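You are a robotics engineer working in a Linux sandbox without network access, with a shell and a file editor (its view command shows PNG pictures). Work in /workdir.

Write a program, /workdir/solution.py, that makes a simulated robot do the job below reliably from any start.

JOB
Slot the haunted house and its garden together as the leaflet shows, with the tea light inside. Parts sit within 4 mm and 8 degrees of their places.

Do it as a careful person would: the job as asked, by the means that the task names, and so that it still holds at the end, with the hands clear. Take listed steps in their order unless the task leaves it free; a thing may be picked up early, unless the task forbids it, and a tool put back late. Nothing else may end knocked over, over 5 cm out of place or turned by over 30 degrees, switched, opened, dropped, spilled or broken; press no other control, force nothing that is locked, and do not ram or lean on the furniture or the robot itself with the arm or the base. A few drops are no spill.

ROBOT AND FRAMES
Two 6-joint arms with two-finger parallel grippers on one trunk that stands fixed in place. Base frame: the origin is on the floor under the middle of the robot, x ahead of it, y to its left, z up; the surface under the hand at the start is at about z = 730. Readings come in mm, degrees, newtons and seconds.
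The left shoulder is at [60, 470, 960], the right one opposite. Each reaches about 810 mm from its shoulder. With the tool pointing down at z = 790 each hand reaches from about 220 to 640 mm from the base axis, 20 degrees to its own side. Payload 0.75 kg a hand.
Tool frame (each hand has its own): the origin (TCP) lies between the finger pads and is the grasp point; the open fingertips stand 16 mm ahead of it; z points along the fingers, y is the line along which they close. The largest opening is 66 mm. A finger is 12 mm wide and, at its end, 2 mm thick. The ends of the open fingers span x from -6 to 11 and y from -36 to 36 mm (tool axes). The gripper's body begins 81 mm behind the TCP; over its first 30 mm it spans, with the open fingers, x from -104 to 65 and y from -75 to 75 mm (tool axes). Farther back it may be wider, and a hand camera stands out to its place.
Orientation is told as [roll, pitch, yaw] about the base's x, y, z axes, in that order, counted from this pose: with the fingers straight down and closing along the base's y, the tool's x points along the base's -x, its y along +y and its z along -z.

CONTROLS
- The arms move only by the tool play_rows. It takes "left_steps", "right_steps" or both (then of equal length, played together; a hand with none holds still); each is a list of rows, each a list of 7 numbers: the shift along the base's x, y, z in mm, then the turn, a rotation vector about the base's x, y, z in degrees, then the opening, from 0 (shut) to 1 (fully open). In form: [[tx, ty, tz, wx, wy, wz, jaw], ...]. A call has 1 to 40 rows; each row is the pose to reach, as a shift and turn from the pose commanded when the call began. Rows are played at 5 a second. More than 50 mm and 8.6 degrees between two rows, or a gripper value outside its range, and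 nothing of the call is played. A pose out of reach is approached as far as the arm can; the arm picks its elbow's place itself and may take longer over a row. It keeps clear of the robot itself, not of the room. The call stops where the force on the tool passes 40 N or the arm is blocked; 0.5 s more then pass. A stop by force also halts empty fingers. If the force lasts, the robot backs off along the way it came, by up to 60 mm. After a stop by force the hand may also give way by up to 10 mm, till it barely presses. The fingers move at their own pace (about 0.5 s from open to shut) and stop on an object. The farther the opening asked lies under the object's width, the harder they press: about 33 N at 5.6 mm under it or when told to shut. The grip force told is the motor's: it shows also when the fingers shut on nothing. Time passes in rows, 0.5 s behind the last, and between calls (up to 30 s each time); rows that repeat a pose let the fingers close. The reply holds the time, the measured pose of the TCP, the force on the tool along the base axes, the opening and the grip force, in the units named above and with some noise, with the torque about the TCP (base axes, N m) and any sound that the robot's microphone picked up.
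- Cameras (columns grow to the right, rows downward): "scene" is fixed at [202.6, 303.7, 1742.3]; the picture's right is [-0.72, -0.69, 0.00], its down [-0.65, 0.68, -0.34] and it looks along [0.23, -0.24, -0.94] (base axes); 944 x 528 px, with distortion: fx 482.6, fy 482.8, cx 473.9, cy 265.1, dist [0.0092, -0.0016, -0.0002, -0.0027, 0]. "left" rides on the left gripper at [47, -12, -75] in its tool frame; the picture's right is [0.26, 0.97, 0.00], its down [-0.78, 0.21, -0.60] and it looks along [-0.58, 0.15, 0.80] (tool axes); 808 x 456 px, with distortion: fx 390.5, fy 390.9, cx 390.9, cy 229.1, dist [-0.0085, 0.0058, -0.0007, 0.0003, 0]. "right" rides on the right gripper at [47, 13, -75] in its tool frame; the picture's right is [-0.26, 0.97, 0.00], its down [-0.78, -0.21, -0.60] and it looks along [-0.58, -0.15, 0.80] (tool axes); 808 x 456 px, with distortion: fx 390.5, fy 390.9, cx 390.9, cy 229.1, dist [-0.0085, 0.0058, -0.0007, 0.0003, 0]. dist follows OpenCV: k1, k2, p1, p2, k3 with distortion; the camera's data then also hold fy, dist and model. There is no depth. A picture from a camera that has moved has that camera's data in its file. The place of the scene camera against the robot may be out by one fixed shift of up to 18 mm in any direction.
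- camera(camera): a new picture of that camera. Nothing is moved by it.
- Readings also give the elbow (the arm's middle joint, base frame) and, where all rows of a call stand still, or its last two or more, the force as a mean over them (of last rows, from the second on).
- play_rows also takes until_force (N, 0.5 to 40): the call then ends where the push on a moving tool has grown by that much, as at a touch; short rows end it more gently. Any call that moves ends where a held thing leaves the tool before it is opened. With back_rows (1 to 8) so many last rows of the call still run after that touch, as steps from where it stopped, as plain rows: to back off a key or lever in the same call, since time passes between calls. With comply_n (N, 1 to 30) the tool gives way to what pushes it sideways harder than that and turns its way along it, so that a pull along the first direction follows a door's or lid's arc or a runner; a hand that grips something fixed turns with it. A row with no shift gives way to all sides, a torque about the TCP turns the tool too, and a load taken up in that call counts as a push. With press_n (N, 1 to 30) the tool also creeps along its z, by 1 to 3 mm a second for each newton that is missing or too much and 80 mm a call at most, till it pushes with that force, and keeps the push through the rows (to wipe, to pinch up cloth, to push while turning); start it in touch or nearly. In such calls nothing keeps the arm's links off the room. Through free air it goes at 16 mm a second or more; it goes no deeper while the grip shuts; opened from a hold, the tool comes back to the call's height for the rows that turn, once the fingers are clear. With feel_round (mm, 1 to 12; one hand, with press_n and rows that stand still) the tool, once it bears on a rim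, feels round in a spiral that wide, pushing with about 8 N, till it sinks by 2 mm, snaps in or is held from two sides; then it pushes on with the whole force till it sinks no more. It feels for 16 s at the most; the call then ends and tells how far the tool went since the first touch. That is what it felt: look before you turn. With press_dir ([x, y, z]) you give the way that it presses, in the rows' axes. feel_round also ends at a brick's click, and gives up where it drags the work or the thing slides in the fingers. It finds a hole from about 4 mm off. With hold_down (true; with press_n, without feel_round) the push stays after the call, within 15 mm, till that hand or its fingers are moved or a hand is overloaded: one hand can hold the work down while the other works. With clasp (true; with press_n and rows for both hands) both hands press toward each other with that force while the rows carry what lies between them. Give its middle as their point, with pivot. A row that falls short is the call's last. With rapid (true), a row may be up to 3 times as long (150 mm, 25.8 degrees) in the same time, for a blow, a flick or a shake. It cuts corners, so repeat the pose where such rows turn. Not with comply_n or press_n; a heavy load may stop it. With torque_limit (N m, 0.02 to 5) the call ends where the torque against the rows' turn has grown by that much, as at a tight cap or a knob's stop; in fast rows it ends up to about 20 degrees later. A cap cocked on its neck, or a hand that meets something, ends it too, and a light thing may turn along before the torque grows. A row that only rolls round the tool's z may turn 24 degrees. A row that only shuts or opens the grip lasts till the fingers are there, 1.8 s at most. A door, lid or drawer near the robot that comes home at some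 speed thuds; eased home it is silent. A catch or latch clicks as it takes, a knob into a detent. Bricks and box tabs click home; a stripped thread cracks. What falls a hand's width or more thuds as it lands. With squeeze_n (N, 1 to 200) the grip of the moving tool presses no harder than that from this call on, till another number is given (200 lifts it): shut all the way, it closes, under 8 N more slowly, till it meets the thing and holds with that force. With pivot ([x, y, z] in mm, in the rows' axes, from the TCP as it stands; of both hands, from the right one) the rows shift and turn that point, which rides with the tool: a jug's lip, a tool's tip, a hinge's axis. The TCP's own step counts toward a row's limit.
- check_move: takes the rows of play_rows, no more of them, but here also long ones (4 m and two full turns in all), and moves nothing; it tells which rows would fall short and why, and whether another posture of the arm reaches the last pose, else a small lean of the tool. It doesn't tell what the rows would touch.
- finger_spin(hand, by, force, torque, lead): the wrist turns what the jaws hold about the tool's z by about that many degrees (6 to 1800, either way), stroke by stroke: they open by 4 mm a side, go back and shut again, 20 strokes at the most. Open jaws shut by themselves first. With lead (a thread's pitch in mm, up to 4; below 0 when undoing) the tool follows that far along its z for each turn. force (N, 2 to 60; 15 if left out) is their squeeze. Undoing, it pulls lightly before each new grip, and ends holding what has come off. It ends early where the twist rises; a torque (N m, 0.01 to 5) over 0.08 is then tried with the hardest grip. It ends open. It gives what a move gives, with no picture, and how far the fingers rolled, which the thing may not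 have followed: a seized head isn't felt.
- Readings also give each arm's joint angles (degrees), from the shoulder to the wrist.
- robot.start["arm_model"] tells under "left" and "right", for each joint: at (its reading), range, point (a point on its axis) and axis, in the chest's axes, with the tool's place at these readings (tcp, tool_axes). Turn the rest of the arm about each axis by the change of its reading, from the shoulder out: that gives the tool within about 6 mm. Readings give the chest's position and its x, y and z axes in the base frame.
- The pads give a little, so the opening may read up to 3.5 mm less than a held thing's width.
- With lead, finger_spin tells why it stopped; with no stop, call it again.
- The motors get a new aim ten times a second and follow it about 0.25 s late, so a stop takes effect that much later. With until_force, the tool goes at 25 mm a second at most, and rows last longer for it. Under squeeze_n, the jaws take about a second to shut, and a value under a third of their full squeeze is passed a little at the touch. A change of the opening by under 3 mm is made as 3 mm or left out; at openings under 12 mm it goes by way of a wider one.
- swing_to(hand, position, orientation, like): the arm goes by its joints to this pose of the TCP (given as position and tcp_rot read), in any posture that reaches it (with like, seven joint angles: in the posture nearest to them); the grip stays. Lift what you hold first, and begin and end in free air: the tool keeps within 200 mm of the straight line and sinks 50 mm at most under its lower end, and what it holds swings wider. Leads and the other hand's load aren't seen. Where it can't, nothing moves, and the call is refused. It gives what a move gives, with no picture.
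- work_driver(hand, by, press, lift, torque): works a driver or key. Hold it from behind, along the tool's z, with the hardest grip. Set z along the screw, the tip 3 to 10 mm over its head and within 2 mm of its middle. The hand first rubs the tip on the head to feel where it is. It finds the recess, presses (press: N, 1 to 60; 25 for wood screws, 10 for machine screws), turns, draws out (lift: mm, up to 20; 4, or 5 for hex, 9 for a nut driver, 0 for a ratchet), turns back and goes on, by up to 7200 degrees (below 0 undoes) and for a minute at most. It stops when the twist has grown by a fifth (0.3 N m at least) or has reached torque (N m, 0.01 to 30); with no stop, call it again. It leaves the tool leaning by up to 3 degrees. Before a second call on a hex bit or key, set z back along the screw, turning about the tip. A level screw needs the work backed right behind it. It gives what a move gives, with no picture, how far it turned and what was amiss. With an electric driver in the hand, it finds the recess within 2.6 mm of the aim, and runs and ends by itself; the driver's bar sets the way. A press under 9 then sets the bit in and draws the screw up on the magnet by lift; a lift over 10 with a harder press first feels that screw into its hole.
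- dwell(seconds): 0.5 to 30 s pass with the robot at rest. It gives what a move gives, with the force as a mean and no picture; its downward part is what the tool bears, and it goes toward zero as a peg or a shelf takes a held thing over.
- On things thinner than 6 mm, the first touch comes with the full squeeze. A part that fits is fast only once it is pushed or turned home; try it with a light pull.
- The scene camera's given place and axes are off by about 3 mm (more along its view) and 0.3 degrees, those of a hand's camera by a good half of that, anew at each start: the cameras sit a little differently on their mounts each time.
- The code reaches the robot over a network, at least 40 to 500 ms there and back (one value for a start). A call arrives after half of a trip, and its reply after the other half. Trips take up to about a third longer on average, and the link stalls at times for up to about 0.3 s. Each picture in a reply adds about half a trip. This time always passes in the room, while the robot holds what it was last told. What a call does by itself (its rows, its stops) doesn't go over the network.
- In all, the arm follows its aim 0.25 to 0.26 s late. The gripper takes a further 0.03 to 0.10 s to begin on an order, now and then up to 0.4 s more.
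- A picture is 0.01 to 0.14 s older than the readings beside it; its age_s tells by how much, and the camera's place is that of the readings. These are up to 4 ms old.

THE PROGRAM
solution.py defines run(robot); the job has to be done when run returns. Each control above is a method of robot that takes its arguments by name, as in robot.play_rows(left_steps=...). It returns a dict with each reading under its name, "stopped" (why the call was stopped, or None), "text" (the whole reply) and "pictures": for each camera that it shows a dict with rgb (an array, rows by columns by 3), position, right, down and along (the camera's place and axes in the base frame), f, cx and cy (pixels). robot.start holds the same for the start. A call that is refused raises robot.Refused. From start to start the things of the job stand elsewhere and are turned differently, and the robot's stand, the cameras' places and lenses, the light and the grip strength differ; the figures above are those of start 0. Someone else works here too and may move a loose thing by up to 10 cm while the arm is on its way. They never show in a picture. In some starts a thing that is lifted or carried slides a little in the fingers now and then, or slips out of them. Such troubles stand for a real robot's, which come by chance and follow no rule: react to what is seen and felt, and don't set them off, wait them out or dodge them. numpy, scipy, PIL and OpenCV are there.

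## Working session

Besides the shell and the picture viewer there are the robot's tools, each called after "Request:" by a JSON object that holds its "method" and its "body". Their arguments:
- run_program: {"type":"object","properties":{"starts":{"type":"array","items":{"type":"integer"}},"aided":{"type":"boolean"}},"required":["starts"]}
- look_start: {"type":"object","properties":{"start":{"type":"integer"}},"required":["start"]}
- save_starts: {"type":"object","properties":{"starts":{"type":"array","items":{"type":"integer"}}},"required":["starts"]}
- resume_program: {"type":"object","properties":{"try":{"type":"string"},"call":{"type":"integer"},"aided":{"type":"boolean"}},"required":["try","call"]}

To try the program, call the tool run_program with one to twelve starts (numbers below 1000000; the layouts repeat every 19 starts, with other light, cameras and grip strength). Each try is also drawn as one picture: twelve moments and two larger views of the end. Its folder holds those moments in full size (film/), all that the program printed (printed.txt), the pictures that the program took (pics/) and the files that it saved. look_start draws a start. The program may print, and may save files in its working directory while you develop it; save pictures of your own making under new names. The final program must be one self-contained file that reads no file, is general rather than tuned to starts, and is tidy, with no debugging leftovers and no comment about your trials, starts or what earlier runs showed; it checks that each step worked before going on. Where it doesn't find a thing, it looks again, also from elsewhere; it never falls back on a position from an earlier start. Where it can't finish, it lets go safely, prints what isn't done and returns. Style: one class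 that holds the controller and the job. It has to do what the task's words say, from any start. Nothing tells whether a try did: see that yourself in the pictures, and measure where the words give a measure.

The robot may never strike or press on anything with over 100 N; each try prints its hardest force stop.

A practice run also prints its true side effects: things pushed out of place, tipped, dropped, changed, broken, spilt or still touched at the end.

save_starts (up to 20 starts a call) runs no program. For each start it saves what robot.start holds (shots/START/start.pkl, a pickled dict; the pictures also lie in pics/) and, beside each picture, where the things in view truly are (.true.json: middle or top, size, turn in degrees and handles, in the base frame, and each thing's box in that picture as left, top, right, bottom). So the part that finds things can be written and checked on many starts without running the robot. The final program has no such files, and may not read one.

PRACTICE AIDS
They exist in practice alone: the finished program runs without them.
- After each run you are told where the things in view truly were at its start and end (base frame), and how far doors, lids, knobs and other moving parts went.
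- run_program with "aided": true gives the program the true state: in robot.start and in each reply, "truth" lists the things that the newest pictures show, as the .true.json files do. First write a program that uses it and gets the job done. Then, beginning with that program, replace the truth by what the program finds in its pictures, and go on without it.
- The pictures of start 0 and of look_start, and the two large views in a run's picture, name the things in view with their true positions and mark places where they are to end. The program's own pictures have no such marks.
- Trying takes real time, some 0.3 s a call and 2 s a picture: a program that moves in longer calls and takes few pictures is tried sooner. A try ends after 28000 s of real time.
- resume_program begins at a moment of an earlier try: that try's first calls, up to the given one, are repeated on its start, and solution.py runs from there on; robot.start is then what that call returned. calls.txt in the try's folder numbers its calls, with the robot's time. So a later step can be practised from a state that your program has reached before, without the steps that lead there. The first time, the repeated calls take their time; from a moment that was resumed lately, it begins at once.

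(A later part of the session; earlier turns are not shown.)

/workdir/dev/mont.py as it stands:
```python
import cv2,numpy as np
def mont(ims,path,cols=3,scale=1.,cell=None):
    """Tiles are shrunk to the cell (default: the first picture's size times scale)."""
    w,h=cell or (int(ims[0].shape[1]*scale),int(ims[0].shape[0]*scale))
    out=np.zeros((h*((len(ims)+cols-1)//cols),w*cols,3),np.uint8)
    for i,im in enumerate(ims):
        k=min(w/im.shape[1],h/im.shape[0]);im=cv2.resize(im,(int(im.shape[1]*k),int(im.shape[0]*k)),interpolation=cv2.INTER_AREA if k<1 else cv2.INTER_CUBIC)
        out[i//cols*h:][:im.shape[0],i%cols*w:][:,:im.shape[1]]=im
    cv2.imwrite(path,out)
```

Request:
{"method": "run_program", "body": {"starts": [171,172,173,174,175,176,177,178,179,180,181,182]}}

```text
start 171: the program ran to its end; ended at 1531 s after 573 calls; force stops 0; side effects: none; picture: runs/037_start171/film.png
truly, at the start (base frame, mm): garden base middle [457.0, 50.0, 745.0], turned 12.0 degrees; door wall middle [615.0, 280.0, 804.0], turned -90.0 degrees; window wall middle [615.0, 407.0, 804.0], turned -90.0 degrees; side wall middle [550.0, 280.0, 772.0], turned -90.0 degrees; side wall middle [550.0, 407.0, 772.0], turned -90.0 degrees; black tree middle [615.0, -190.0, 797.0], turned -90.0 degrees; brown tree middle [616.0, -305.0, 792.0], turned -90.0 degrees; card ghost middle [550.0, -190.0, 775.0], turned -90.0 degrees; card pumpkin middle [490.0, -315.0, 767.0], turned -90.0 degrees; gravestone middle [490.0, -170.0, 768.0], turned -90.0 degrees; gravestone middle [490.0, -240.0, 768.0], turned -90.0 degrees; fence middle [490.0, 280.0, 763.0], turned -90.0 degrees; fence middle [490.0, 407.0, 763.0], turned -90.0 degrees; card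 bat middle [550.0, -290.0, 763.0], turned -90.0 degrees; tea light middle [367.0, -142.0, 756.0], turned 148.0 degrees; roof middle [387.0, 355.0, 781.0], turned 22.0 degrees
truly, at the end (base frame, mm): garden base middle [424.0, 35.0, 745.0], turned 1.0 degrees; window wall middle [407.0, 107.0, 804.0], turned 1.0 degrees; side wall middle [449.0, 74.0, 782.0], turned -89.0 degrees; side wall middle [366.0, 72.0, 783.0], turned 91.0 degrees; black tree middle [521.0, 88.0, 797.0], turned 1.0 degrees; brown tree middle [522.0, 88.0, 802.0], turned -89.0 degrees; card ghost middle [306.0, -5.0, 775.0], turned -179.0 degrees; card pumpkin middle [362.0, -4.0, 767.0], turned -179.0 degrees; gravestone middle [540.0, -2.0, 768.0], turned -179.0 degrees; gravestone middle [481.0, -3.0, 768.0], turned -179.0 degrees; fence middle [510.0, -46.0, 763.0], turned -179.0 degrees; fence middle [330.0, -49.0, 763.0], turned -179.0 degrees; card bat middle [407.0, 73.0, 903.0], turned -179.0 degrees; tea light middle [409.0, 73.0, 764.0], turned 74.0 degrees; roof middle [408.0, 73.0, 849.0], turned 1.0 degrees; tower middle [306.0, 83.0, 798.0], turned -89.0 degrees
All parts are in their places.

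start 172: the program ran to its end; ended at 1831 s after 678 calls; force stops 0; side effects: none; picture: runs/037_start172/film.png
truly, at the start (base frame, mm): garden base middle [430.0, 42.0, 745.0], turned -90.0 degrees; door wall middle [560.0, 277.0, 804.0], turned -90.0 degrees; window wall middle [560.0, 404.0, 804.0], turned -90.0 degrees; side wall middle [495.0, 277.0, 772.0], turned -90.0 degrees; side wall middle [495.0, 404.0, 772.0], turned -90.0 degrees; black tree middle [559.0, -193.0, 797.0], turned -90.0 degrees; brown tree middle [560.0, -308.0, 792.0], turned -90.0 degrees; card ghost middle [494.0, -193.0, 775.0], turned -90.0 degrees; card pumpkin middle [434.0, -318.0, 767.0], turned -90.0 degrees; gravestone middle [434.0, -173.0, 768.0], turned -90.0 degrees; gravestone middle [434.0, -243.0, 768.0], turned -90.0 degrees; fence middle [435.0, 277.0, 763.0], turned -90.0 degrees; fence middle [435.0, 404.0, 763.0], turned -90.0 degrees; card bat middle [494.0, -293.0, 763.0], turned -90.0 degrees; tea light middle [281.0, -13.0, 756.0], turned 29.0 degrees; roof middle [306.0, 295.0, 781.0], turned -64.0 degrees
truly, at the end (base frame, mm): garden base middle [432.0, 40.0, 745.0], turned -91.0 degrees; door wall middle [436.0, 55.0, 804.0], turned -90.0 degrees; window wall middle [504.0, 55.0, 804.0], turned 90.0 degrees; side wall middle [470.0, 13.0, 782.0], turned 180.0 degrees; side wall middle [471.0, 97.0, 782.0], turned 180.0 degrees; black tree middle [484.0, -58.0, 797.0], turned -91.0 degrees; brown tree middle [484.0, -58.0, 802.0], turned 180.0 degrees; card ghost middle [396.0, 159.0, 775.0], turned -91.0 degrees; card pumpkin middle [395.0, 103.0, 767.0], turned 90.0 degrees; gravestone middle [393.0, -76.0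, 768.0], turned -91.0 degrees; gravestone middle [394.0, -15.0, 768.0], turned -90.0 degrees; fence middle [350.0, -44.0, 763.0], turned -91.0 degrees; fence middle [351.0, 136.0, 763.0], turned 89.0 degrees; card bat middle [470.0, 55.0, 903.0], turned -91.0 degrees; roof middle [470.0, 55.0, 849.0], turned 90.0 degrees; tower middle [484.0, 156.0, 798.0], turned 90.0 degrees
At the tea light: the tea light isn't seen over the base.
At the tea light: the tea light isn't seen in the left hand.
At the tea light: the tea light isn't seen in the left hand.
At the tea light: the tea light isn't seen in the left hand.
At the tea light: the tea light isn't seen in the left hand.
At the tea light: the tea light isn't seen in the left hand.
At the tea light: the tea light isn't seen in the left hand.
All parts are in their places.

start 173: the program ran to its end; ended at 1766 s after 631 calls; force stops 0; side effects: none; picture: runs/037_start173/film.png
truly, at the start (base frame, mm): garden base middle [508.0, -53.0, 745.0], turned -92.0 degrees; door wall middle [645.0, 178.0, 804.0], turned -92.0 degrees; window wall middle [648.0, 305.0, 804.0], turned -92.0 degrees; side wall middle [580.0, 180.0, 772.0], turned -92.0 degrees; side wall middle [583.0, 307.0, 772.0], turned -92.0 degrees; black tree middle [631.0, -292.0, 797.0], turned -92.0 degrees; brown tree middle [628.0, -407.0, 792.0], turned -92.0 degrees; card ghost middle [566.0, -290.0, 775.0], turned -92.0 degrees; card pumpkin middle [502.0, -413.0, 767.0], turned -92.0 degrees; gravestone middle [506.0, -268.0, 768.0], turned -92.0 degrees; gravestone middle [504.0, -338.0, 768.0], turned -92.0 degrees; fence middle [520.0, 182.0, 763.0], turned -92.0 degrees; fence middle [524.0, 309.0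, 763.0], turned -92.0 degrees; card bat middle [563.0, -390.0, 763.0], turned -92.0 degrees; tea light middle [387.0, -255.0, 756.0], turned 16.0 degrees; roof middle [410.0, 288.0, 781.0], turned 50.0 degrees
truly, at the end (base frame, mm): garden base middle [477.0, -72.0, 745.0], turned -79.0 degrees; door wall middle [478.0, -56.0, 804.0], turned -79.0 degrees; window wall middle [545.0, -43.0, 804.0], turned -79.0 degrees; side wall middle [520.0, -91.0, 782.0], turned 11.0 degrees; side wall middle [504.0, -9.0, 782.0], turned 11.0 degrees; black tree middle [548.0, -158.0, 797.0], turned -79.0 degrees; brown tree middle [548.0, -157.0, 802.0], turned -169.0 degrees; card ghost middle [417.0, 37.0, 775.0], turned -79.0 degrees; card pumpkin middle [428.0, -18.0, 767.0], turned -79.0 degrees; gravestone middle [463.0, -193.0, 768.0], turned -79.0 degrees; gravestone middle [451.0, -135.0, 768.0], turned 101.0 degrees; fence middle [414.0, -171.0, 763.0], turned -79.0 degrees; fence middle [378.0, 5.0, 763.0], turned -79.0 degrees; card bat middle [513.0, -50.0, 903.0], turned -79.0 degrees; roof middle [513.0, -49.0, 849.0], turned -79.0 degrees; tower middle [504.0, 52.0, 798.0], turned -169.0 degrees
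All parts are in their places.

start 174: the program ran to its end; ended at 1608 s after 608 calls; force stops 0; side effects: none; picture: runs/037_start174/film.png
truly, at the start (base frame, mm): garden base middle [485.0, 45.0, 745.0], turned -90.0 degrees; door wall middle [615.0, 280.0, 804.0], turned -90.0 degrees; window wall middle [615.0, 407.0, 804.0], turned -90.0 degrees; side wall middle [550.0, 280.0, 772.0], turned -90.0 degrees; side wall middle [550.0, 407.0, 772.0], turned -90.0 degrees; black tree middle [615.0, -190.0, 797.0], turned -90.0 degrees; brown tree middle [616.0, -305.0, 792.0], turned -90.0 degrees; card ghost middle [550.0, -190.0, 775.0], turned -90.0 degrees; card pumpkin middle [490.0, -315.0, 767.0], turned -90.0 degrees; gravestone middle [490.0, -170.0, 768.0], turned -90.0 degrees; gravestone middle [490.0, -240.0, 768.0], turned -90.0 degrees; fence middle [490.0, 280.0, 763.0], turned -90.0 degrees; fence middle [490.0, 407.0, 763.0], turned -90.0 degrees; card bat middle [550.0, -290.0, 763.0], turned -90.0 degrees; tea light middle [316.0, 29.0, 756.0], turned -157.0 degrees; roof middle [354.0, 316.0, 781.0], turned 103.0 degrees
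truly, at the end (base frame, mm): garden base middle [458.0, 64.0, 745.0], turned -88.0 degrees; door wall middle [461.0, 79.0, 804.0], turned -88.0 degrees; window wall middle [529.0, 82.0, 804.0], turned -88.0 degrees; side wall middle [496.0, 39.0, 782.0], turned 2.0 degrees; side wall middle [493.0, 122.0, 782.0], turned -178.0 degrees; black tree middle [514.0, -31.0, 797.0], turned -88.0 degrees; brown tree middle [514.0, -31.0, 802.0], turned -178.0 degrees; card ghost middle [415.0, 180.0, 775.0], turned -87.0 degrees; card pumpkin middle [417.0, 125.0, 767.0], turned -88.0 degrees; gravestone middle [424.0, -53.0, 768.0], turned -88.0 degrees; gravestone middle [422.0, 7.0, 768.0], turned -88.0 degrees; fence middle [379.0, -25.0, 763.0], turned -88.0 degrees; fence middle [372.0, 155.0, 763.0], turned 92.0 degrees; card bat middle [496.0, 81.0, 903.0], turned -88.0 degrees; roof middle [496.0, 81.0, 849.0], turned -88.0 degrees; tower middle [503.0, 182.0, 798.0], turned -88.0 degrees
All parts are in their places.

start 175: the program ran to its end; ended at 3012 s after 1049 calls; force stops 0; side effects: none; picture: runs/037_start175/film.png
truly, at the start (base frame, mm): garden base middle [438.0, -6.0, 745.0], turned -88.0 degrees; door wall middle [561.0, 232.0, 804.0], turned -88.0 degrees; window wall middle [558.0, 359.0, 804.0], turned -88.0 degrees; side wall middle [496.0, 231.0, 772.0], turned -88.0 degrees; side wall middle [493.0, 357.0, 772.0], turned -88.0 degrees; black tree middle [575.0, -237.0, 797.0], turned -88.0 degrees; brown tree middle [579.0, -352.0, 792.0], turned -88.0 degrees; card ghost middle [510.0, -239.0, 775.0], turned -88.0 degrees; card pumpkin middle [454.0, -366.0, 767.0], turned -88.0 degrees; gravestone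 middle [450.0, -221.0, 768.0], turned -88.0 degrees; gravestone middle [452.0, -291.0, 768.0], turned -88.0 degrees; fence middle [436.0, 229.0, 763.0], turned -88.0 degrees; fence middle [433.0, 356.0, 763.0], turned -88.0 degrees; card bat middle [513.0, -339.0, 763.0], turned -88.0 degrees; tea light middle [295.0, -91.0, 756.0], turned -110.0 degrees; roof middle [319.0, 291.0, 781.0], turned 42.0 degrees
truly, at the end (base frame, mm): garden base middle [438.0, -6.0, 745.0], turned -88.0 degrees; door wall middle [561.0, 232.0, 804.0], turned -88.0 degrees; window wall middle [558.0, 359.0, 804.0], turned -88.0 degrees; side wall middle [496.0, 231.0, 772.0], turned -88.0 degrees; side wall middle [493.0, 357.0, 772.0], turned -88.0 degrees; black tree middle [575.0, -237.0, 797.0], turned -88.0 degrees; brown tree middle [579.0, -352.0, 792.0], turned -88.0 degrees; card ghost middle [510.0, -239.0, 775.0], turned -88.0 degrees; card pumpkin middle [454.0, -366.0, 767.0], turned -88.0 degrees; gravestone middle [450.0, -221.0, 768.0], turned -88.0 degrees; gravestone middle [452.0, -291.0, 768.0], turned -88.0 degrees; fence middle [436.0, 229.0, 763.0], turned -88.0 degrees; fence middle [433.0, 356.0, 763.0], turned -88.0 degrees; card bat middle [513.0, -339.0, 763.0], turned -88.0 degrees; tea light middle [295.0, -91.0, 756.0], turned -110.0 degrees; roof middle [319.0, 291.0, 781.0], turned 42.0 degrees
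At the tea light: nowhere to be seen: window wall, door wall.
At the tea light: nowhere to be seen: window wall, door wall.
At the tea light: nowhere to be seen: window wall, door wall.
At the tea light: nowhere to be seen: window wall, door wall.
At the tea light: nowhere to be seen: window wall, door wall.
At the tea light: nowhere to be seen: window wall, door wall.
At the tea light: nowhere to be seen: window wall, door wall.
At the tea light: nowhere to be seen: window wall, door wall.
At the tea light: nowhere to be seen: window wall, door wall.
At the tea light: nowhere to be seen: window wall, door wall.
At the tea light: nowhere to be seen: window wall, door wall.
At the tea light: nowhere to be seen: window wall, door wall.
Stopping: the tea light doesn't get to its place.
Not done: tea light, window wall, door wall, side wall, side wall, roof, bat, tower, cap, black tree, brown tree, gravestone, gravestone, pumpkin, ghost, fence, fence.

start 176: the program ran to its end; ended at 4010 s after 1750 calls; force stops 0; side effects: none; picture: runs/037_start176/film.png
truly, at the start (base frame, mm): garden base middle [453.0, -54.0, 745.0], turned -90.0 degrees; door wall middle [583.0, 180.0, 804.0], turned -90.0 degrees; window wall middle [584.0, 307.0, 804.0], turned -90.0 degrees; side wall middle [518.0, 181.0, 772.0], turned -90.0 degrees; side wall middle [519.0, 308.0, 772.0], turned -90.0 degrees; black tree middle [582.0, -290.0, 797.0], turned -90.0 degrees; brown tree middle [583.0, -405.0, 792.0], turned -90.0 degrees; card ghost middle [517.0, -289.0, 775.0], turned -90.0 degrees; card pumpkin middle [457.0, -414.0, 767.0], turned -90.0 degrees; gravestone middle [457.0, -269.0, 768.0], turned -90.0 degrees; gravestone middle [457.0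, -339.0, 768.0], turned -90.0 degrees; fence middle [458.0, 181.0, 763.0], turned -90.0 degrees; fence middle [459.0, 308.0, 763.0], turned -90.0 degrees; card bat middle [517.0, -389.0, 763.0], turned -90.0 degrees; tea light middle [300.0, 43.0, 756.0], turned 77.0 degrees; roof middle [352.0, 289.0, 781.0], turned 71.0 degrees
truly, at the end (base frame, mm): garden base middle [419.0, -55.0, 745.0], turned -78.0 degrees; door wall middle [420.0, -39.0, 804.0], turned -78.0 degrees; window wall middle [487.0, -25.0, 804.0], turned -78.0 degrees; side wall middle [462.0, -73.0, 782.0], turned 12.0 degrees; side wall middle [445.0, 9.0, 782.0], turned 12.0 degrees; black tree middle [582.0, -290.0, 797.0], turned -90.0 degrees; brown tree middle [582.0, -405.0, 792.0], turned -90.0 degrees; card ghost middle [517.0, -290.0, 775.0], turned -90.0 degrees; card pumpkin middle [457.0, -414.0, 767.0], turned -90.0 degrees; gravestone middle [457.0, -270.0, 768.0], turned -90.0 degrees; gravestone middle [457.0, -340.0, 768.0], turned -90.0 degrees; fence middle [458.0, 180.0, 763.0], turned -90.0 degrees; fence middle [457.0, 307.0, 763.0], turned -90.0 degrees; card bat middle [454.0, -32.0, 903.0], turned -78.0 degrees; roof middle [454.0, -32.0, 849.0], turned 102.0 degrees; tower middle [444.0, 69.0, 798.0], turned 12.0 degrees
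At the tower: the tower isn't where it was.
At the tower: the tower isn't seen over the base.
At the tower: the tower isn't seen over the base.
At the tower: the tower isn't seen over the base.
At the tower: the tower isn't seen in the left hand.
At the tower: the tower isn't seen over the base.
At the tower: the tower isn't seen in the left hand.
At the tower: the tower isn't seen in the left hand.
At the tower: the tower isn't seen in the left hand.
At the cap: the cap isn't seen over the tower.
At the cap: the cap doesn't go home.
At the cap: the cap doesn't go home.
At the cap: the cap doesn't go home.
At the cap: the cap isn't seen over the tower.
At the cap: the cap isn't seen over the tower.
At the cap: the cap isn't seen over the tower.
At the cap: the cap isn't seen over the tower.
Looking the work over: the cap doesn't get to its place.
At the cap: the cap doesn't go home.
At the cap: the cap isn't seen over the tower.
At the cap: the cap isn't seen over the tower.
At the cap: the cap isn't seen over the tower.
At the cap: the cap isn't seen over the tower.
At the cap: the cap isn't seen over the tower.
At the cap: the cap isn't seen over the tower.
At the cap: the cap isn't seen over the tower.
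Looking the work over: the cap doesn't get to its place.
At the cap: the cap doesn't go home.
At the cap: the cap isn't seen over the tower.
At the cap: the cap doesn't go home.
At the cap: the cap isn't seen over the tower.
At the cap: the cap isn't seen over the tower.
At the cap: the cap doesn't go home.
At the cap: the cap doesn't go home.
At the cap: the cap isn't seen over the tower.
Looking the work over: the cap doesn't get to its place.
Not done: cap, black tree, brown tree, gravestone, gravestone, pumpkin, ghost, fence, fence.

start 177: the program ran to its end; ended at 1699 s after 620 calls; force stops 0; side effects: none; picture: runs/037_start177/film.png
truly, at the start (base frame, mm): garden base middle [468.0, -105.0, 745.0], turned -89.0 degrees; door wall middle [595.0, 131.0, 804.0], turned -89.0 degrees; window wall middle [593.0, 258.0, 804.0], turned -89.0 degrees; side wall middle [530.0, 130.0, 772.0], turned -89.0 degrees; side wall middle [528.0, 257.0, 772.0], turned -89.0 degrees; black tree middle [601.0, -339.0, 797.0], turned -89.0 degrees; brown tree middle [603.0, -454.0, 792.0], turned -89.0 degrees; card ghost middle [536.0, -340.0, 775.0], turned -89.0 degrees; card pumpkin middle [477.0, -465.0, 767.0], turned -89.0 degrees; gravestone middle [475.0, -320.0, 768.0], turned -89.0 degrees; gravestone middle [476.0, -390.0, 768.0], turned -89.0 degrees; fence middle [470.0, 130.0, 763.0], turned -89.0 degrees; fence middle [468.0, 257.0, 763.0], turned -89.0 degrees; card bat middle [537.0, -440.0, 763.0], turned -89.0 degrees; tea light middle [417.0, -315.0, 756.0], turned -104.0 degrees; roof middle [345.0, 187.0, 781.0], turned 39.0 degrees
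truly, at the end (base frame, mm): garden base middle [426.0, -126.0, 745.0], turned -67.0 degrees; door wall middle [424.0, -111.0, 804.0], turned -67.0 degrees; window wall middle [487.0, -84.0, 804.0], turned -67.0 degrees; side wall middle [472.0, -135.0, 783.0], turned 23.0 degrees; side wall middle [439.0, -59.0, 782.0], turned -157.0 degrees; black tree middle [513.0, -195.0, 797.0], turned -67.0 degrees; brown tree middle [513.0, -195.0, 802.0], turned -157.0 degrees; card ghost middle [345.0, -32.0, 775.0], turned 114.0 degrees; card pumpkin middle [367.0, -84.0, 767.0], turned 114.0 degrees; gravestone middle [437.0, -248.0, 768.0], turned -67.0 degrees; gravestone middle [414.0, -193.0, 768.0], turned 113.0 degrees; fence middle [385.0, -237.0, 763.0], turned -67.0 degrees; fence middle [313.0, -71.0, 763.0], turned -67.0 degrees; card bat middle [454.0, -98.0, 903.0], turned 113.0 degrees; tea light middle [456.0, -97.0, 764.0], turned -21.0 degrees; roof middle [454.0, -97.0, 849.0], turned 113.0 degrees
All parts are in their places.

start 178: the program ran to its end; ended at 1677 s after 628 calls; force stops 0; side effects: none; picture: runs/037_start178/film.png
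truly, at the start (base frame, mm): garden base middle [481.0, -12.0, 745.0], turned 91.0 degrees; door wall middle [585.0, 230.0, 804.0], turned -90.0 degrees; window wall middle [585.0, 357.0, 804.0], turned -90.0 degrees; side wall middle [520.0, 230.0, 772.0], turned -90.0 degrees; side wall middle [520.0, 357.0, 772.0], turned -90.0 degrees; black tree middle [582.0, -240.0, 797.0], turned -90.0 degrees; brown tree middle [582.0, -355.0, 792.0], turned -90.0 degrees; card ghost middle [517.0, -240.0, 775.0], turned -90.0 degrees; card pumpkin middle [456.0, -365.0, 767.0], turned -90.0 degrees; gravestone middle [457.0, -220.0, 768.0], turned -90.0 degrees; gravestone middle [456.0, -290.0, 768.0], turned -90.0 degrees; fence middle [460.0, 230.0, 763.0], turned -90.0 degrees; fence middle [460.0, 357.0, 763.0], turned -90.0 degrees; card bat middle [516.0, -340.0, 763.0], turned -90.0 degrees; tea light middle [291.0, -181.0, 756.0], turned 59.0 degrees; roof middle [319.0, 306.0, 781.0], turned -120.0 degrees
truly, at the end (base frame, mm): garden base middle [447.0, -26.0, 745.0], turned 88.0 degrees; door wall middle [442.0, -42.0, 804.0], turned -92.0 degrees; window wall middle [374.0, -39.0, 804.0], turned -92.0 degrees; side wall middle [409.0, 1.0, 782.0], turned -2.0 degrees; side wall middle [407.0, -82.0, 782.0], turned -2.0 degrees; black tree middle [398.0, 74.0, 797.0], turned -91.0 degrees; brown tree middle [398.0, 74.0, 802.0], turned 179.0 degrees; card ghost middle [481.0, -146.0, 775.0], turned -92.0 degrees; card pumpkin middle [483.0, -89.0, 767.0], turned -92.0 degrees; gravestone middle [489.0, 88.0, 768.0], turned -92.0 degrees; gravestone middle [487.0, 28.0, 768.0], turned -92.0 degrees; fence middle [532.0, 56.0, 763.0], turned -92.0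 degrees; fence middle [526.0, -124.0, 763.0], turned 89.0 degrees; card bat middle [408.0, -40.0, 903.0], turned 88.0 degrees; roof middle [408.0, -40.0, 849.0], turned 88.0 degrees; tower middle [392.0, -141.0, 798.0], turned -2.0 degrees
All parts are in their places.

start 179: the program ran to its end; ended at 1892 s after 658 calls; force stops 0; side effects: none; picture: runs/037_start179/film.png
truly, at the start (base frame, mm): garden base middle [449.0, 15.0, 745.0], turned -177.0 degrees; door wall middle [615.0, 280.0, 804.0], turned -90.0 degrees; window wall middle [615.0, 407.0, 804.0], turned -90.0 degrees; side wall middle [550.0, 280.0, 772.0], turned -90.0 degrees; side wall middle [550.0, 407.0, 772.0], turned -90.0 degrees; black tree middle [615.0, -190.0, 797.0], turned -90.0 degrees; brown tree middle [616.0, -305.0, 792.0], turned -90.0 degrees; card ghost middle [550.0, -190.0, 775.0], turned -90.0 degrees; card pumpkin middle [490.0, -315.0, 767.0], turned -90.0 degrees; gravestone middle [490.0, -170.0, 768.0], turned -90.0 degrees; gravestone middle [490.0, -240.0, 768.0], turned -90.0 degrees; fence middle [490.0, 280.0, 763.0], turned -90.0 degrees; fence middle [490.0, 407.0, 763.0], turned -90.0 degrees; card bat middle [550.0, -290.0, 763.0], turned -90.0 degrees; tea light middle [301.0, -173.0, 756.0], turned 103.0 degrees; roof middle [363.0, 410.0, 781.0], turned -29.0 degrees
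truly, at the end (base frame, mm): garden base middle [409.0, 41.0, 745.0], turned -176.0 degrees; door wall middle [425.0, 38.0, 804.0], turned 4.0 degrees; window wall middle [429.0, -30.0, 804.0], turned 4.0 degrees; side wall middle [385.0, 1.0, 782.0], turned -86.0 degrees; side wall middle [468.0, 7.0, 782.0], turned -86.0 degrees; black tree middle [315.0, -17.0, 797.0], turned -176.0 degrees; brown tree middle [315.0, -17.0, 802.0], turned -86.0 degrees; card ghost middle [525.0, 87.0, 775.0], turned 4.0 degrees; card pumpkin middle [468.0, 83.0, 767.0], turned -176.0 degrees; gravestone middle [291.0, 72.0, 768.0], turned -177.0 degrees; gravestone middle [351.0, 76.0, 768.0], turned -176.0 degrees; fence middle [318.0, 118.0, 763.0], turned 4.0 degrees; fence middle [498.0, 129.0, 763.0], turned -176.0 degrees; card bat middle [426.0, 5.0, 903.0], turned -176.0 degrees; tea light middle [427.0, 5.0, 764.0], turned -103.0 degrees; roof middle [427.0, 5.0, 849.0], turned 4.0 degrees
All parts are in their places.

start 180: the program ran to its end; ended at 2412 s after 752 calls; force stops 0; side effects: none; picture: runs/037_start180/film.png
truly, at the start (base frame, mm): garden base middle [460.0, -20.0, 745.0], turned 175.0 degrees; door wall middle [615.0, 230.0, 804.0], turned -90.0 degrees; window wall middle [615.0, 357.0, 804.0], turned -90.0 degrees; side wall middle [550.0, 230.0, 772.0], turned -90.0 degrees; side wall middle [550.0, 357.0, 772.0], turned -90.0 degrees; black tree middle [615.0, -240.0, 797.0], turned -90.0 degrees; brown tree middle [616.0, -355.0, 792.0], turned -90.0 degrees; card ghost middle [550.0, -240.0, 775.0], turned -90.0 degrees; card pumpkin middle [490.0, -365.0, 767.0], turned -90.0 degrees; gravestone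 middle [490.0, -220.0, 768.0], turned -90.0 degrees; gravestone middle [490.0, -290.0, 768.0], turned -90.0 degrees; fence middle [490.0, 230.0, 763.0], turned -90.0 degrees; fence middle [490.0, 357.0, 763.0], turned -90.0 degrees; card bat middle [550.0, -340.0, 763.0], turned -90.0 degrees; tea light middle [322.0, -213.0, 756.0], turned -131.0 degrees; roof middle [377.0, 335.0, 781.0], turned -69.0 degrees
truly, at the end (base frame, mm): garden base middle [415.0, 6.0, 745.0], turned 175.0 degrees; door wall middle [430.0, 0.0, 804.0], turned -5.0 degrees; window wall middle [424.0, -67.0, 804.0], turned -5.0 degrees; side wall middle [385.0, -31.0, 782.0], turned -95.0 degrees; side wall middle [469.0, -37.0, 783.0], turned -95.0 degrees; black tree middle [312.0, -38.0, 797.0], turned 176.0 degrees; brown tree middle [312.0, -38.0, 802.0], turned -95.0 degrees; card ghost middle [536.0, 34.0, 775.0], turned -4.0 degrees; card pumpkin middle [480.0, 39.0, 767.0], turned -5.0 degrees; gravestone middle [302.0, 53.0, 768.0], turned 175.0 degrees; gravestone middle [362.0, 48.0, 768.0], turned -5.0 degrees; fence middle [337.0, 94.0, 763.0], turned -5.0 degrees; fence middle [516.0, 80.0, 763.0], turned 175.0 degrees; card bat middle [427.0, -34.0, 903.0], turned 175.0 degrees; tea light middle [427.0, -33.0, 764.0], turned 60.0 degrees; roof middle [427.0, -33.0, 849.0], turned -5.0 degrees
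At the gravestone: the right arm stopped: stopped in row 35 (right hand): the held thing left the tool; the commanded pose is now the measured one.
At the gravestone: the right arm stopped: stopped in row 1 (left hand): the held thing left the tool; the commanded pose is now the measured one.
All parts are in their places.

start 181: the program ran to its end; ended at 1982 s after 740 calls; force stops 0; side effects: none; picture: runs/037_start181/film.png
truly, at the start (base frame, mm): garden base middle [523.0, 44.0, 745.0], turned -91.0 degrees; door wall middle [658.0, 276.0, 804.0], turned -91.0 degrees; window wall middle [661.0, 403.0, 804.0], turned -91.0 degrees; side wall middle [593.0, 277.0, 772.0], turned -91.0 degrees; side wall middle [596.0, 404.0, 772.0], turned -91.0 degrees; black tree middle [648.0, -194.0, 797.0], turned -91.0 degrees; brown tree middle [646.0, -309.0, 792.0], turned -91.0 degrees; card ghost middle [583.0, -193.0, 775.0], turned -91.0 degrees; card pumpkin middle [520.0, -316.0, 767.0], turned -91.0 degrees; gravestone middle [523.0, -171.0, 768.0], turned -91.0 degrees; gravestone middle [522.0, -241.0, 768.0], turned -91.0 degrees; fence middle [533.0, 279.0, 763.0], turned -91.0 degrees; fence middle [536.0, 406.0, 763.0], turned -91.0 degrees; card bat middle [581.0, -293.0, 763.0], turned -91.0 degrees; tea light middle [338.0, -7.0, 756.0], turned 37.0 degrees; roof middle [424.0, 301.0, 781.0], turned -91.0 degrees
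truly, at the end (base frame, mm): garden base middle [492.0, 59.0, 745.0], turned -113.0 degrees; door wall middle [501.0, 72.0, 804.0], turned -113.0 degrees; side wall middle [516.0, 20.0, 782.0], turned -23.0 degrees; side wall middle [549.0, 96.0, 782.0], turned -23.0 degrees; black tree middle [501.0, -51.0, 797.0], turned -113.0 degrees; brown tree middle [501.0, -51.0, 802.0], turned 157.0 degrees; card ghost middle [504.0, 183.0, 775.0], turned -114.0 degrees; card pumpkin middle [482.0, 132.0, 767.0], turned 67.0 degrees; gravestone middle [411.0, -32.0, 768.0], turned -113.0 degrees; gravestone middle [435.0, 24.0, 768.0], turned -114.0 degrees; fence middle [383.0, 14.0, 763.0], turned -113.0 degrees; fence middle [455.0, 179.0, 763.0], turned 67.0 degrees; card bat middle [534.0, 57.0, 903.0], turned -114.0 degrees; roof middle [534.0, 57.0, 849.0], turned 67.0 degrees; tower middle [584.0, 145.0, 798.0], turned 67.0 degrees; spire middle [584.0, 145.0, 881.0], turned 67.0 degrees
At the roof: the roof isn't where it was.
All parts are in their places.

start 182: the program ran to its end; ended at 1967 s after 720 calls; force stops 0; side effects: none; picture: runs/037_start182/film.png
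truly, at the start (base frame, mm): garden base middle [535.0, -105.0, 745.0], turned -90.0 degrees; door wall middle [665.0, 130.0, 804.0], turned -90.0 degrees; window wall middle [665.0, 257.0, 804.0], turned -90.0 degrees; side wall middle [600.0, 130.0, 772.0], turned -90.0 degrees; side wall middle [600.0, 257.0, 772.0], turned -90.0 degrees; black tree middle [665.0, -340.0, 797.0], turned -90.0 degrees; brown tree middle [666.0, -455.0, 792.0], turned -90.0 degrees; card ghost middle [600.0, -340.0, 775.0], turned -90.0 degrees; card pumpkin middle [540.0, -465.0, 767.0], turned -90.0 degrees; gravestone middle [540.0, -320.0, 768.0], turned -90.0 degrees; gravestone middle [540.0, -390.0, 768.0], turned -90.0 degrees; fence middle [540.0, 130.0, 763.0], turned -90.0 degrees; fence middle [540.0, 257.0, 763.0], turned -90.0 degrees; card bat middle [600.0, -440.0, 763.0], turned -90.0 degrees; tea light middle [384.0, -314.0, 756.0], turned 81.0 degrees; roof middle [449.0, 271.0, 781.0], turned -97.0 degrees
truly, at the end (base frame, mm): garden base middle [496.0, -129.0, 745.0], turned -89.0 degrees; door wall middle [500.0, -114.0, 804.0], turned -89.0 degrees; window wall middle [568.0, -113.0, 804.0], turned -89.0 degrees; side wall middle [534.0, -155.0, 782.0], turned 1.0 degrees; side wall middle [534.0, -71.0, 782.0], turned -179.0 degrees; black tree middle [548.0, -227.0, 797.0], turned -89.0 degrees; brown tree middle [548.0, -227.0, 802.0], turned -179.0 degrees; card ghost middle [457.0, -11.0, 775.0], turned -89.0 degrees; card pumpkin middle [457.0, -68.0, 767.0], turned -90.0 degrees; gravestone middle [459.0, -245.0, 768.0], turned -90.0 degrees; gravestone middle [458.0, -185.0, 768.0], turned 90.0 degrees; fence middle [415.0, -215.0,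 763.0], turned -90.0 degrees; fence middle [413.0, -35.0, 763.0], turned -90.0 degrees; card bat middle [533.0, -113.0, 903.0], turned -90.0 degrees; roof middle [533.0, -113.0, 849.0], turned 91.0 degrees; tower middle [545.0, -13.0, 798.0], turned 1.0 degrees
At the roof: no grasp takes the roof to its place.
All parts are in their places.
```

```bash
cd /workdir; cp -r src src_037; cp solution.py solution_037.py; head -20 runs/037_start175/calls.txt | cut -c1-250; ls runs/037_start175/pics | wc -l; cat > /tmp/m.py <<'E'
import sys,glob,cv2; sys.path.insert(0,'/workdir/dev')
from mont import mont
run=sys.argv[1]; cols=int(sys.argv[2]); sc=float(sys.argv[3]); lo,hi,st=map(int,sys.argv[4:7])
fs=sorted([f for f in glob.glob(f'/workdir/runs/{run}/pics/*.png') if 'scene' not in f],key=lambda f:int(f.split('/')[-1].split('_')[0]))
fs=[f for f in fs if lo<=int(f.split('/')[-1].split('_')[0])<=hi][::st]
ims=[]
for f in fs:
    p=cv2.imread(f); cv2.putText(p,f.split('/')[-1][:-4],(5,30),0,1,(0,255,255),2); ims.append(p)
mont(ims,'/workdir/pics/g.png',cols,sc); print(len(ims))
E
python3 /tmp/m.py 037_start175 5 0.42 1 75 1
```

```text
1 7.5 s swing_to
2 8.6 s swing_to
3 12.2 s play_rows
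4 12.8 s camera
5 19.8 s play_rows
6 20.2 s camera
7 25.6 s play_rows
8 26.1 s camera
9 33.0 s play_rows
10 37.9 s play_rows
11 38.4 s camera
12 42.7 s play_rows
13 47.6 s play_rows
14 48.0 s camera
15 54.2 s play_rows
16 54.6 s camera
17 59.1 s play_rows
18 59.5 s camera
19 65.8 s play_rows
20 66.2 s camera
986
22
```

```bash
cd /workdir; cat src/d_vision.py | sed -n 1,298p
```

```text
# -------------------------------------------------------------------- vision

TILE = 90.0
TONE_AXES = np.array([[0.7, 6.5, 0], [0.7, -6.5, -4.5], [0.7, 0, 4.5]], np.float32)


def tone(rgb):
    """Colour in units in which light and shade count for little."""
    return np.log(np.asarray(rgb, np.float32) + 22) @ TONE_AXES


def likeness(a, b):
    gap = a - b
    return np.fmax(0, np.square(4 / (4 + np.einsum("...k,...k", gap, gap))))


def lit(colours, rise):
    """The tones of faces whose normals point upward by that share."""
    return tone(colours * np.interp(rise, (-1, 0, 1), (0.42, 0.6, 1.0))[..., None])


def guess_gain(rgb):
    """A picture's colour cast, if its greenest pixels show the lawn."""
    rgb = rgb[rgb[..., 1] >= np.median(rgb[..., 1])] + 1
    green = rgb[:, 1] ** 2 / (rgb[:, 0] * rgb[:, 2])
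    return np.median(rgb[green >= np.percentile(green, 90)], axis=0) / GREEN


def make_view(picture, pose, gain, robot_bodies):
    """A picture with its camera's frame, and with the blocks of the robot in that frame."""
    lens = np.array([[picture["f"], 0, picture["cx"]], [0, picture["fy"], picture["cy"]], Z])
    plain = cv2.undistort(np.asarray(picture["rgb"]), lens, np.array(picture["dist"], float))
    rgb = cv2.GaussianBlur(plain.astype(np.float32), (0, 0), 0.6)
    gain = guess_gain(cv2.blur(rgb, (5, 5))) if gain is None else gain
    rgb /= np.float32(gain)
    return frame("view", None, pose, lens=lens, rgb=rgb, tones=tone(rgb), gain=gain,
                 size=np.array(rgb.shape[1::-1]), screens=screens_for(pose, robot_bodies))


def screens_for(pose, robot_bodies):
    screens = [planes @ inverse(world(body)) @ pose
               for body in robot_bodies for planes in body.shape.blocks]
    return [planes for planes in screens if planes[:, 3].max() > 2]


def pixels(view, points):
    seen = carry(inverse(world(view)), points)
    depth = np.maximum(seen[..., 2:], 1e-3)
    return seen[..., :2] / depth * np.diag(view.lens)[:2] + view.lens[:2, 2]


def in_frame(view, spots, border=4):
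    inside = (spots > border) & (spots < view.size - border)
    return inside[..., 0] & inside[..., 1]


def behind_block(eye, points, planes, margin):
    """Whether the lines from the eye to the points pass through a convex block."""
    start = planes[:, :3] @ eye + planes[:, 3] - margin
    end = planes[:, :3] @ points.T + (planes[:, 3:] - margin)
    front = start > 0
    hidden = (end[front] <= 0).all(0)
    with np.errstate(all="ignore"):
        share = start[:, None] / (start[:, None] - end[:, hidden])
    leave = np.where(end[~front][:, hidden] > 0, share[~front], 1).min(0, initial=1)
    hidden[hidden] = share[front].max(0, initial=0) < leave
    return hidden


def behind_sheet(eye, points, sheet, margin):
    hidden = np.zeros(len(points), bool)
    for face in (-CARD / 2, CARD / 2):
        with np.errstate(all="ignore"):
            share = (face - eye[1]) / (points[:, 1] - eye[1])
            hit = eye + share[:, None] * (points - eye)
        short = (share > 0) & ((1 - share) * length(points - eye) > 0.6)
        hidden |= short & (on_sheet(sheet, hit[:, 0], hit[:, 2]) > -margin)
    return hidden


def hidden_by_things(eye, points, things, own=None):
    hidden, rays = np.zeros(len(points), bool), unit(points - eye)
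    for thing in things:
        pose, model = world(thing), thing.shape
        to_middle = carry(pose, model.middle) - eye
        near = (rays @ to_middle) ** 2 > to_middle @ to_middle - (model.radius + 2) ** 2
        near &= ~hidden
        if near.any():
            back, margin = inverse(pose), -0.3 if thing is own else 0.7
            ends = carry(back, eye), carry(back, points[near])
            for planes in model.blocks:
                hidden[near] |= behind_block(*ends, planes, margin)
            if model.sheet is not None:
                hidden[near] |= behind_sheet(*ends, model.sheet, margin)
    return hidden


def hidden_by_robot(view, points):
    seen, hidden = carry(inverse(world(view)), points), np.zeros(len(points), bool)
    for planes in view.screens:
        hidden |= behind_block(0 * Z, seen, planes, 0.5)
    return hidden


def expected_edges(view, thing, things, stride=1):
    """The edge points of a thing that a view should show, with the tones on both sides."""
    model, pose, camera, focal = thing.shape, world(thing), world(view), view.lens[0, 0]
    own, ahead, normals, breadths, colours = (values[::stride] for values in (
        model.points, model.along, model.normals, model.breadths, model.colours))
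    points, to_eye = carry(pose, own), carry(inverse(pose), camera[:3, 3]) - own
    distance = length(to_eye)
    facing = np.einsum("nsk,nk->ns", normals, to_eye) / distance[:, None]
    wide = (facing > 0.06) & (facing * breadths * focal / distance[:, None] > 2.2)
    tones = np.where(wide[..., None], lit(colours, normals @ pose[2, :3]), np.nan)
    spots = pixels(view, points)
    along = pixels(view, carry(pose, own + ahead)) - spots
    stretch = length(along)
    keep = np.flatnonzero(
        ~np.isnan(tones).all((1, 2)) & (likeness(tones[:, 0], tones[:, 1]) < 0.7)
        & (stretch * distance / focal > 0.25) & in_frame(view, spots))
    keep = keep[~hidden_by_robot(view, points[keep])]
    keep = keep[~hidden_by_things(camera[:3, 3], points[keep], things, thing)]
    return Record(view=view, thing=thing, points=own[keep], spots=spots[keep],
                  across=along[keep, ::-1] * (-1, 1) / stretch[keep, None],
                  tones=tones[keep].astype(np.float32), weight=np.minimum(1, stretch[keep]))


def sample(image, spots):
    spots = spots.astype(np.float32)
    return cv2.remap(image, spots[..., 0], spots[..., 1], cv2.INTER_LINEAR,
                     borderMode=cv2.BORDER_REPLICATE)


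def contrast(tones, before, after):
    """How much better the tones on the two sides of an edge fit than they would if swapped."""
    left, right = tones[..., 0, :], tones[..., 1, :]
    known = np.maximum(1, (~np.isnan(tones[..., 0])).sum(-1))
    return (likeness(before, left) - likeness(after, left)
            + likeness(after, right) - likeness(before, right)) / known


def match_edges(edges, reach):
    """Seeks each edge point across its edge, up to so many pixels off."""
    offsets = np.arange(-reach - 1.5, reach + 1.6, 0.5)
    rgb = sample(edges.view.rgb, edges.spots[:, None] + edges.across[:, None] * offsets[:, None])
    tones, offsets = tone(rgb), offsets[3:-3]
    slope = length(rgb[:, 4:-2] - rgb[:, 2:-4])
    peak = np.zeros(slope.shape, bool)
    peak[:, 1:-1] = (slope[:, 1:-1] >= slope[:, :-2]) & (slope[:, 1:-1] > slope[:, 2:])
    sides, own = (tones[:, :-6], tones[:, 6:]), np.nanmean(edges.tones, axis=1, keepdims=True)
    faint = (slope > 6) & (np.minimum(*(likeness(own, side) for side in sides)) > 0.6)
    score = peak * (slope > 3) * np.maximum(contrast(edges.tones[:, None], *sides),
                                            faint * (0.12 + slope / 600))
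    best = np.clip((score * (1 - 0.3 * (offsets / reach) ** 2)).argmax(1), 1, len(offsets) - 2)
    rows = np.arange(len(best))
    before, top, after = (slope[rows, best + k] for k in (-1, 0, 1))
    fine = np.clip(0.25 * (before - after) / (before - 2 * top + after - 1e-6), -0.5, 0.5)
    edges.found = edges.spots + edges.across * (offsets[best] + fine)[:, None]
    edges.matched = score[rows, best] > 0.12


def evenly(count, most):
    return np.linspace(0, count - 1, min(most, count)).astype(int)


def edge_scores(view, spots, across, tones, gap):
    """How well edges fit at each of several sets of spots."""
    before, after = (sample(view.tones, spots + side * gap * across) for side in (-1, 1))
    shown = in_frame(view, spots) & ~np.isnan(before[..., 0] + after[..., 0])
    return (contrast(tones, before, after) * shown).mean(-1)


def best_offset(view, edge_sets, reach):
    """The shift in the picture at which the expected edges fit best."""
    spots, across, tones = (np.concatenate([getattr(edges, key) for edges in edge_sets])
                            for key in ("spots", "across", "tones"))
    best, pitch, some = np.zeros(2), max(1.0, reach / 12), evenly(len(spots), 200)
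    for span, step in ((reach, pitch), (pitch, 1.0))[:1 + (pitch > 1)]:
        offsets = best + grid(*[np.arange(-span, span + 0.1, step)] * 2)
        scores = edge_scores(view, spots[some] + offsets[:, None], across[some], tones[some],
                             1 + step / 2)
        best = offsets[scores.argmax()]
    return best


def edge_equations(edges, nodes):
    """How far each edge point misses, and how steps of the free frames would move it."""
    view, camera = edges.view, world(edges.view)
    points = carry(world(edges.thing), edges.points)
    seen = carry(inverse(camera), points)
    edges.miss = ((edges.found - pixels(view, points)) * edges.across).sum(1)
    across = edges.across * np.diag(view.lens)[:2]
    pull = np.c_[across, -(across * seen[:, :2]).sum(1) / seen[:, 2]] / seen[:, 2:]
    slopes = np.zeros((len(points), len(nodes), 6))
    for k, node in enumerate(nodes):
        sign = rides_on(edges.thing, node) - rides_on(view, node)
        if sign:
            pose = world(node)
            local = pull @ camera[:3, :3].T @ pose[:3, :3]
            lever = np.radians(np.cross(carry(inverse(pose), points), local))
            slopes[:, k] = sign * np.c_[local, lever]
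    return slopes.reshape(len(points), -1)


def fit(views, targets, things, free, search=0, reaches=(6, 4, 2.5, 2)):
    """Moves the free frames until the targets' edges lie on those in the views.

    free lists (frame, how far it may be out along and about its own axes).
    """
    nodes, starts = [node for node, _ in free], [node.local for node, _ in free]
    prior = np.concatenate([doubt for _, doubt in free]).astype(float) ** -2
    for stage, reach in enumerate(reaches):
        edge_sets = []
        for view in views:
            shown = [expected_edges(view, thing, things) for thing in targets]
            shown = [edges for edges in shown if len(edges.spots)]
            for _, group in itertools.groupby(shown, lambda edges: id(root_of(edges.thing))):
                group = list(group)
                wide = search and not stage and sum(len(edges.spots) for edges in group) > 25
                offset = best_offset(view, group, search) if wide else 0
                for edges in group:
                    edges.spots = edges.spots + offset
                    match_edges(edges, reach)
            edge_sets += shown
        for repeat in range(4):
            scale = search if search and not stage and not repeat else max(0.5, reach / 4)
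            gone = [step_of(inverse(start) @ node.local) for start, node in zip(starts, nodes)]
            information, pull = np.diag(prior), -prior * np.concatenate(gone)
            for edges in edge_sets:
                slopes = edge_equations(edges, nodes)
                weight = edges.matched * edges.weight / (1 + (edges.miss / scale) ** 2)
                information += slopes.T @ (slopes * weight[:, None])
                pull += slopes.T @ (weight * edges.miss)
            for node, step in zip(nodes, np.linalg.solve(information, pull).reshape(-1, 6)):
                node.local = node.local @ moved(step)
    return Record(edges=edge_sets, information=information)


def hits_of(result, thing=None, view=None):
    """Which of the expected edge points a fit found: of one thing or all, in one view or all."""
    return np.concatenate([np.zeros(0, bool)] + [
        edges.matched & (np.abs(edges.miss) < 1.1) for edges in result.edges
        if (thing is None or edges.thing is thing) and (view is None or edges.view is view)])


def agreement(result, thing=None, view=None):
    """How many of the expected edge points a fit found, and their share."""
    hits = hits_of(result, thing, view)
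    return hits.sum(), hits.sum() / max(1, len(hits))


def rating_of(result, thing):
    """From 0 to 1: how surely a fit of one thing has found it, and pinned it both ways."""
    count, share = agreement(result, thing)
    flat = world(thing)[:2, :3]
    pinned = np.linalg.eigvalsh(flat @ result.information[:3, :3] @ flat.T).min()
    return share * min(1, count / max(45, thing.shape.radius), pinned / 10)


def foreseen_doubt(view, targets, things, free):
    """How unsure the first free frame would be after a fit to a view, in mm."""
    information = np.diag(np.concatenate([doubt for _, doubt in free]).astype(float) ** -2)
    for thing in targets:
        edges = expected_edges(view, thing, things)
        if len(edges.spots):
            edges.found = edges.spots
            slopes = edge_equations(edges, [node for node, _ in free])
            information += slopes.T @ (slopes * edges.weight[:, None])
    return np.sqrt(np.diag(inverse(information))[:6] @ (1, 1, 1, 0.4, 0.4, 0.4))


def without_robot(view):
    """The same view, blank where the robot is in the way."""
    spots = grid(*[np.arange(4, size, 8) for size in view.size[::-1]], [1])[:, (1, 0, 2)]
    hidden = hidden_by_robot(view, carry(world(view), 250 * unit(spots @ inverse(view.lens).T)))
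    hidden = hidden.reshape(view.size[1] // 8, -1).astype(np.uint8)
    hidden = cv2.resize(hidden, view.size, interpolation=cv2.INTER_NEAREST)[..., None]
    tones = np.where(hidden, np.float32(np.nan), view.tones)
    return frame("view", None, world(view), lens=view.lens, size=view.size, tones=tones, screens=[])


def key_colour(colour, height, radius, share):
    """A colour that fills a share of the disc round a point on a thing's z axis."""
    return Record(colour=np.array(colour), point=height * Z, radius=radius, share=share)


def shows_key(view, poses, key):
    keyed = np.max([likeness(view.tones[::2, ::2], lit(key.colour, rise)) for rise in (0, 1)], 0)
    sums, points = cv2.integral(np.uint8(keyed > 0.55)), carry(poses, [key.point])[:, 0]
    spots = pixels(view, points)
    half = key.radius * view.lens[0, 0] / length(points - world(view)[:3, 3])[:, None]
    (left, top), (right, bottom) = (
        (np.clip(spots + side * half, 0, view.size) / 2).astype(int).T for side in (-1, 1))
    count = sums[bottom, right] - sums[top, right] - sums[bottom, left] + sums[top, left]
    return count > key.share * half[:, 0] ** 2


def sightings(view, thing, things, tiles, attitudes, key):
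```

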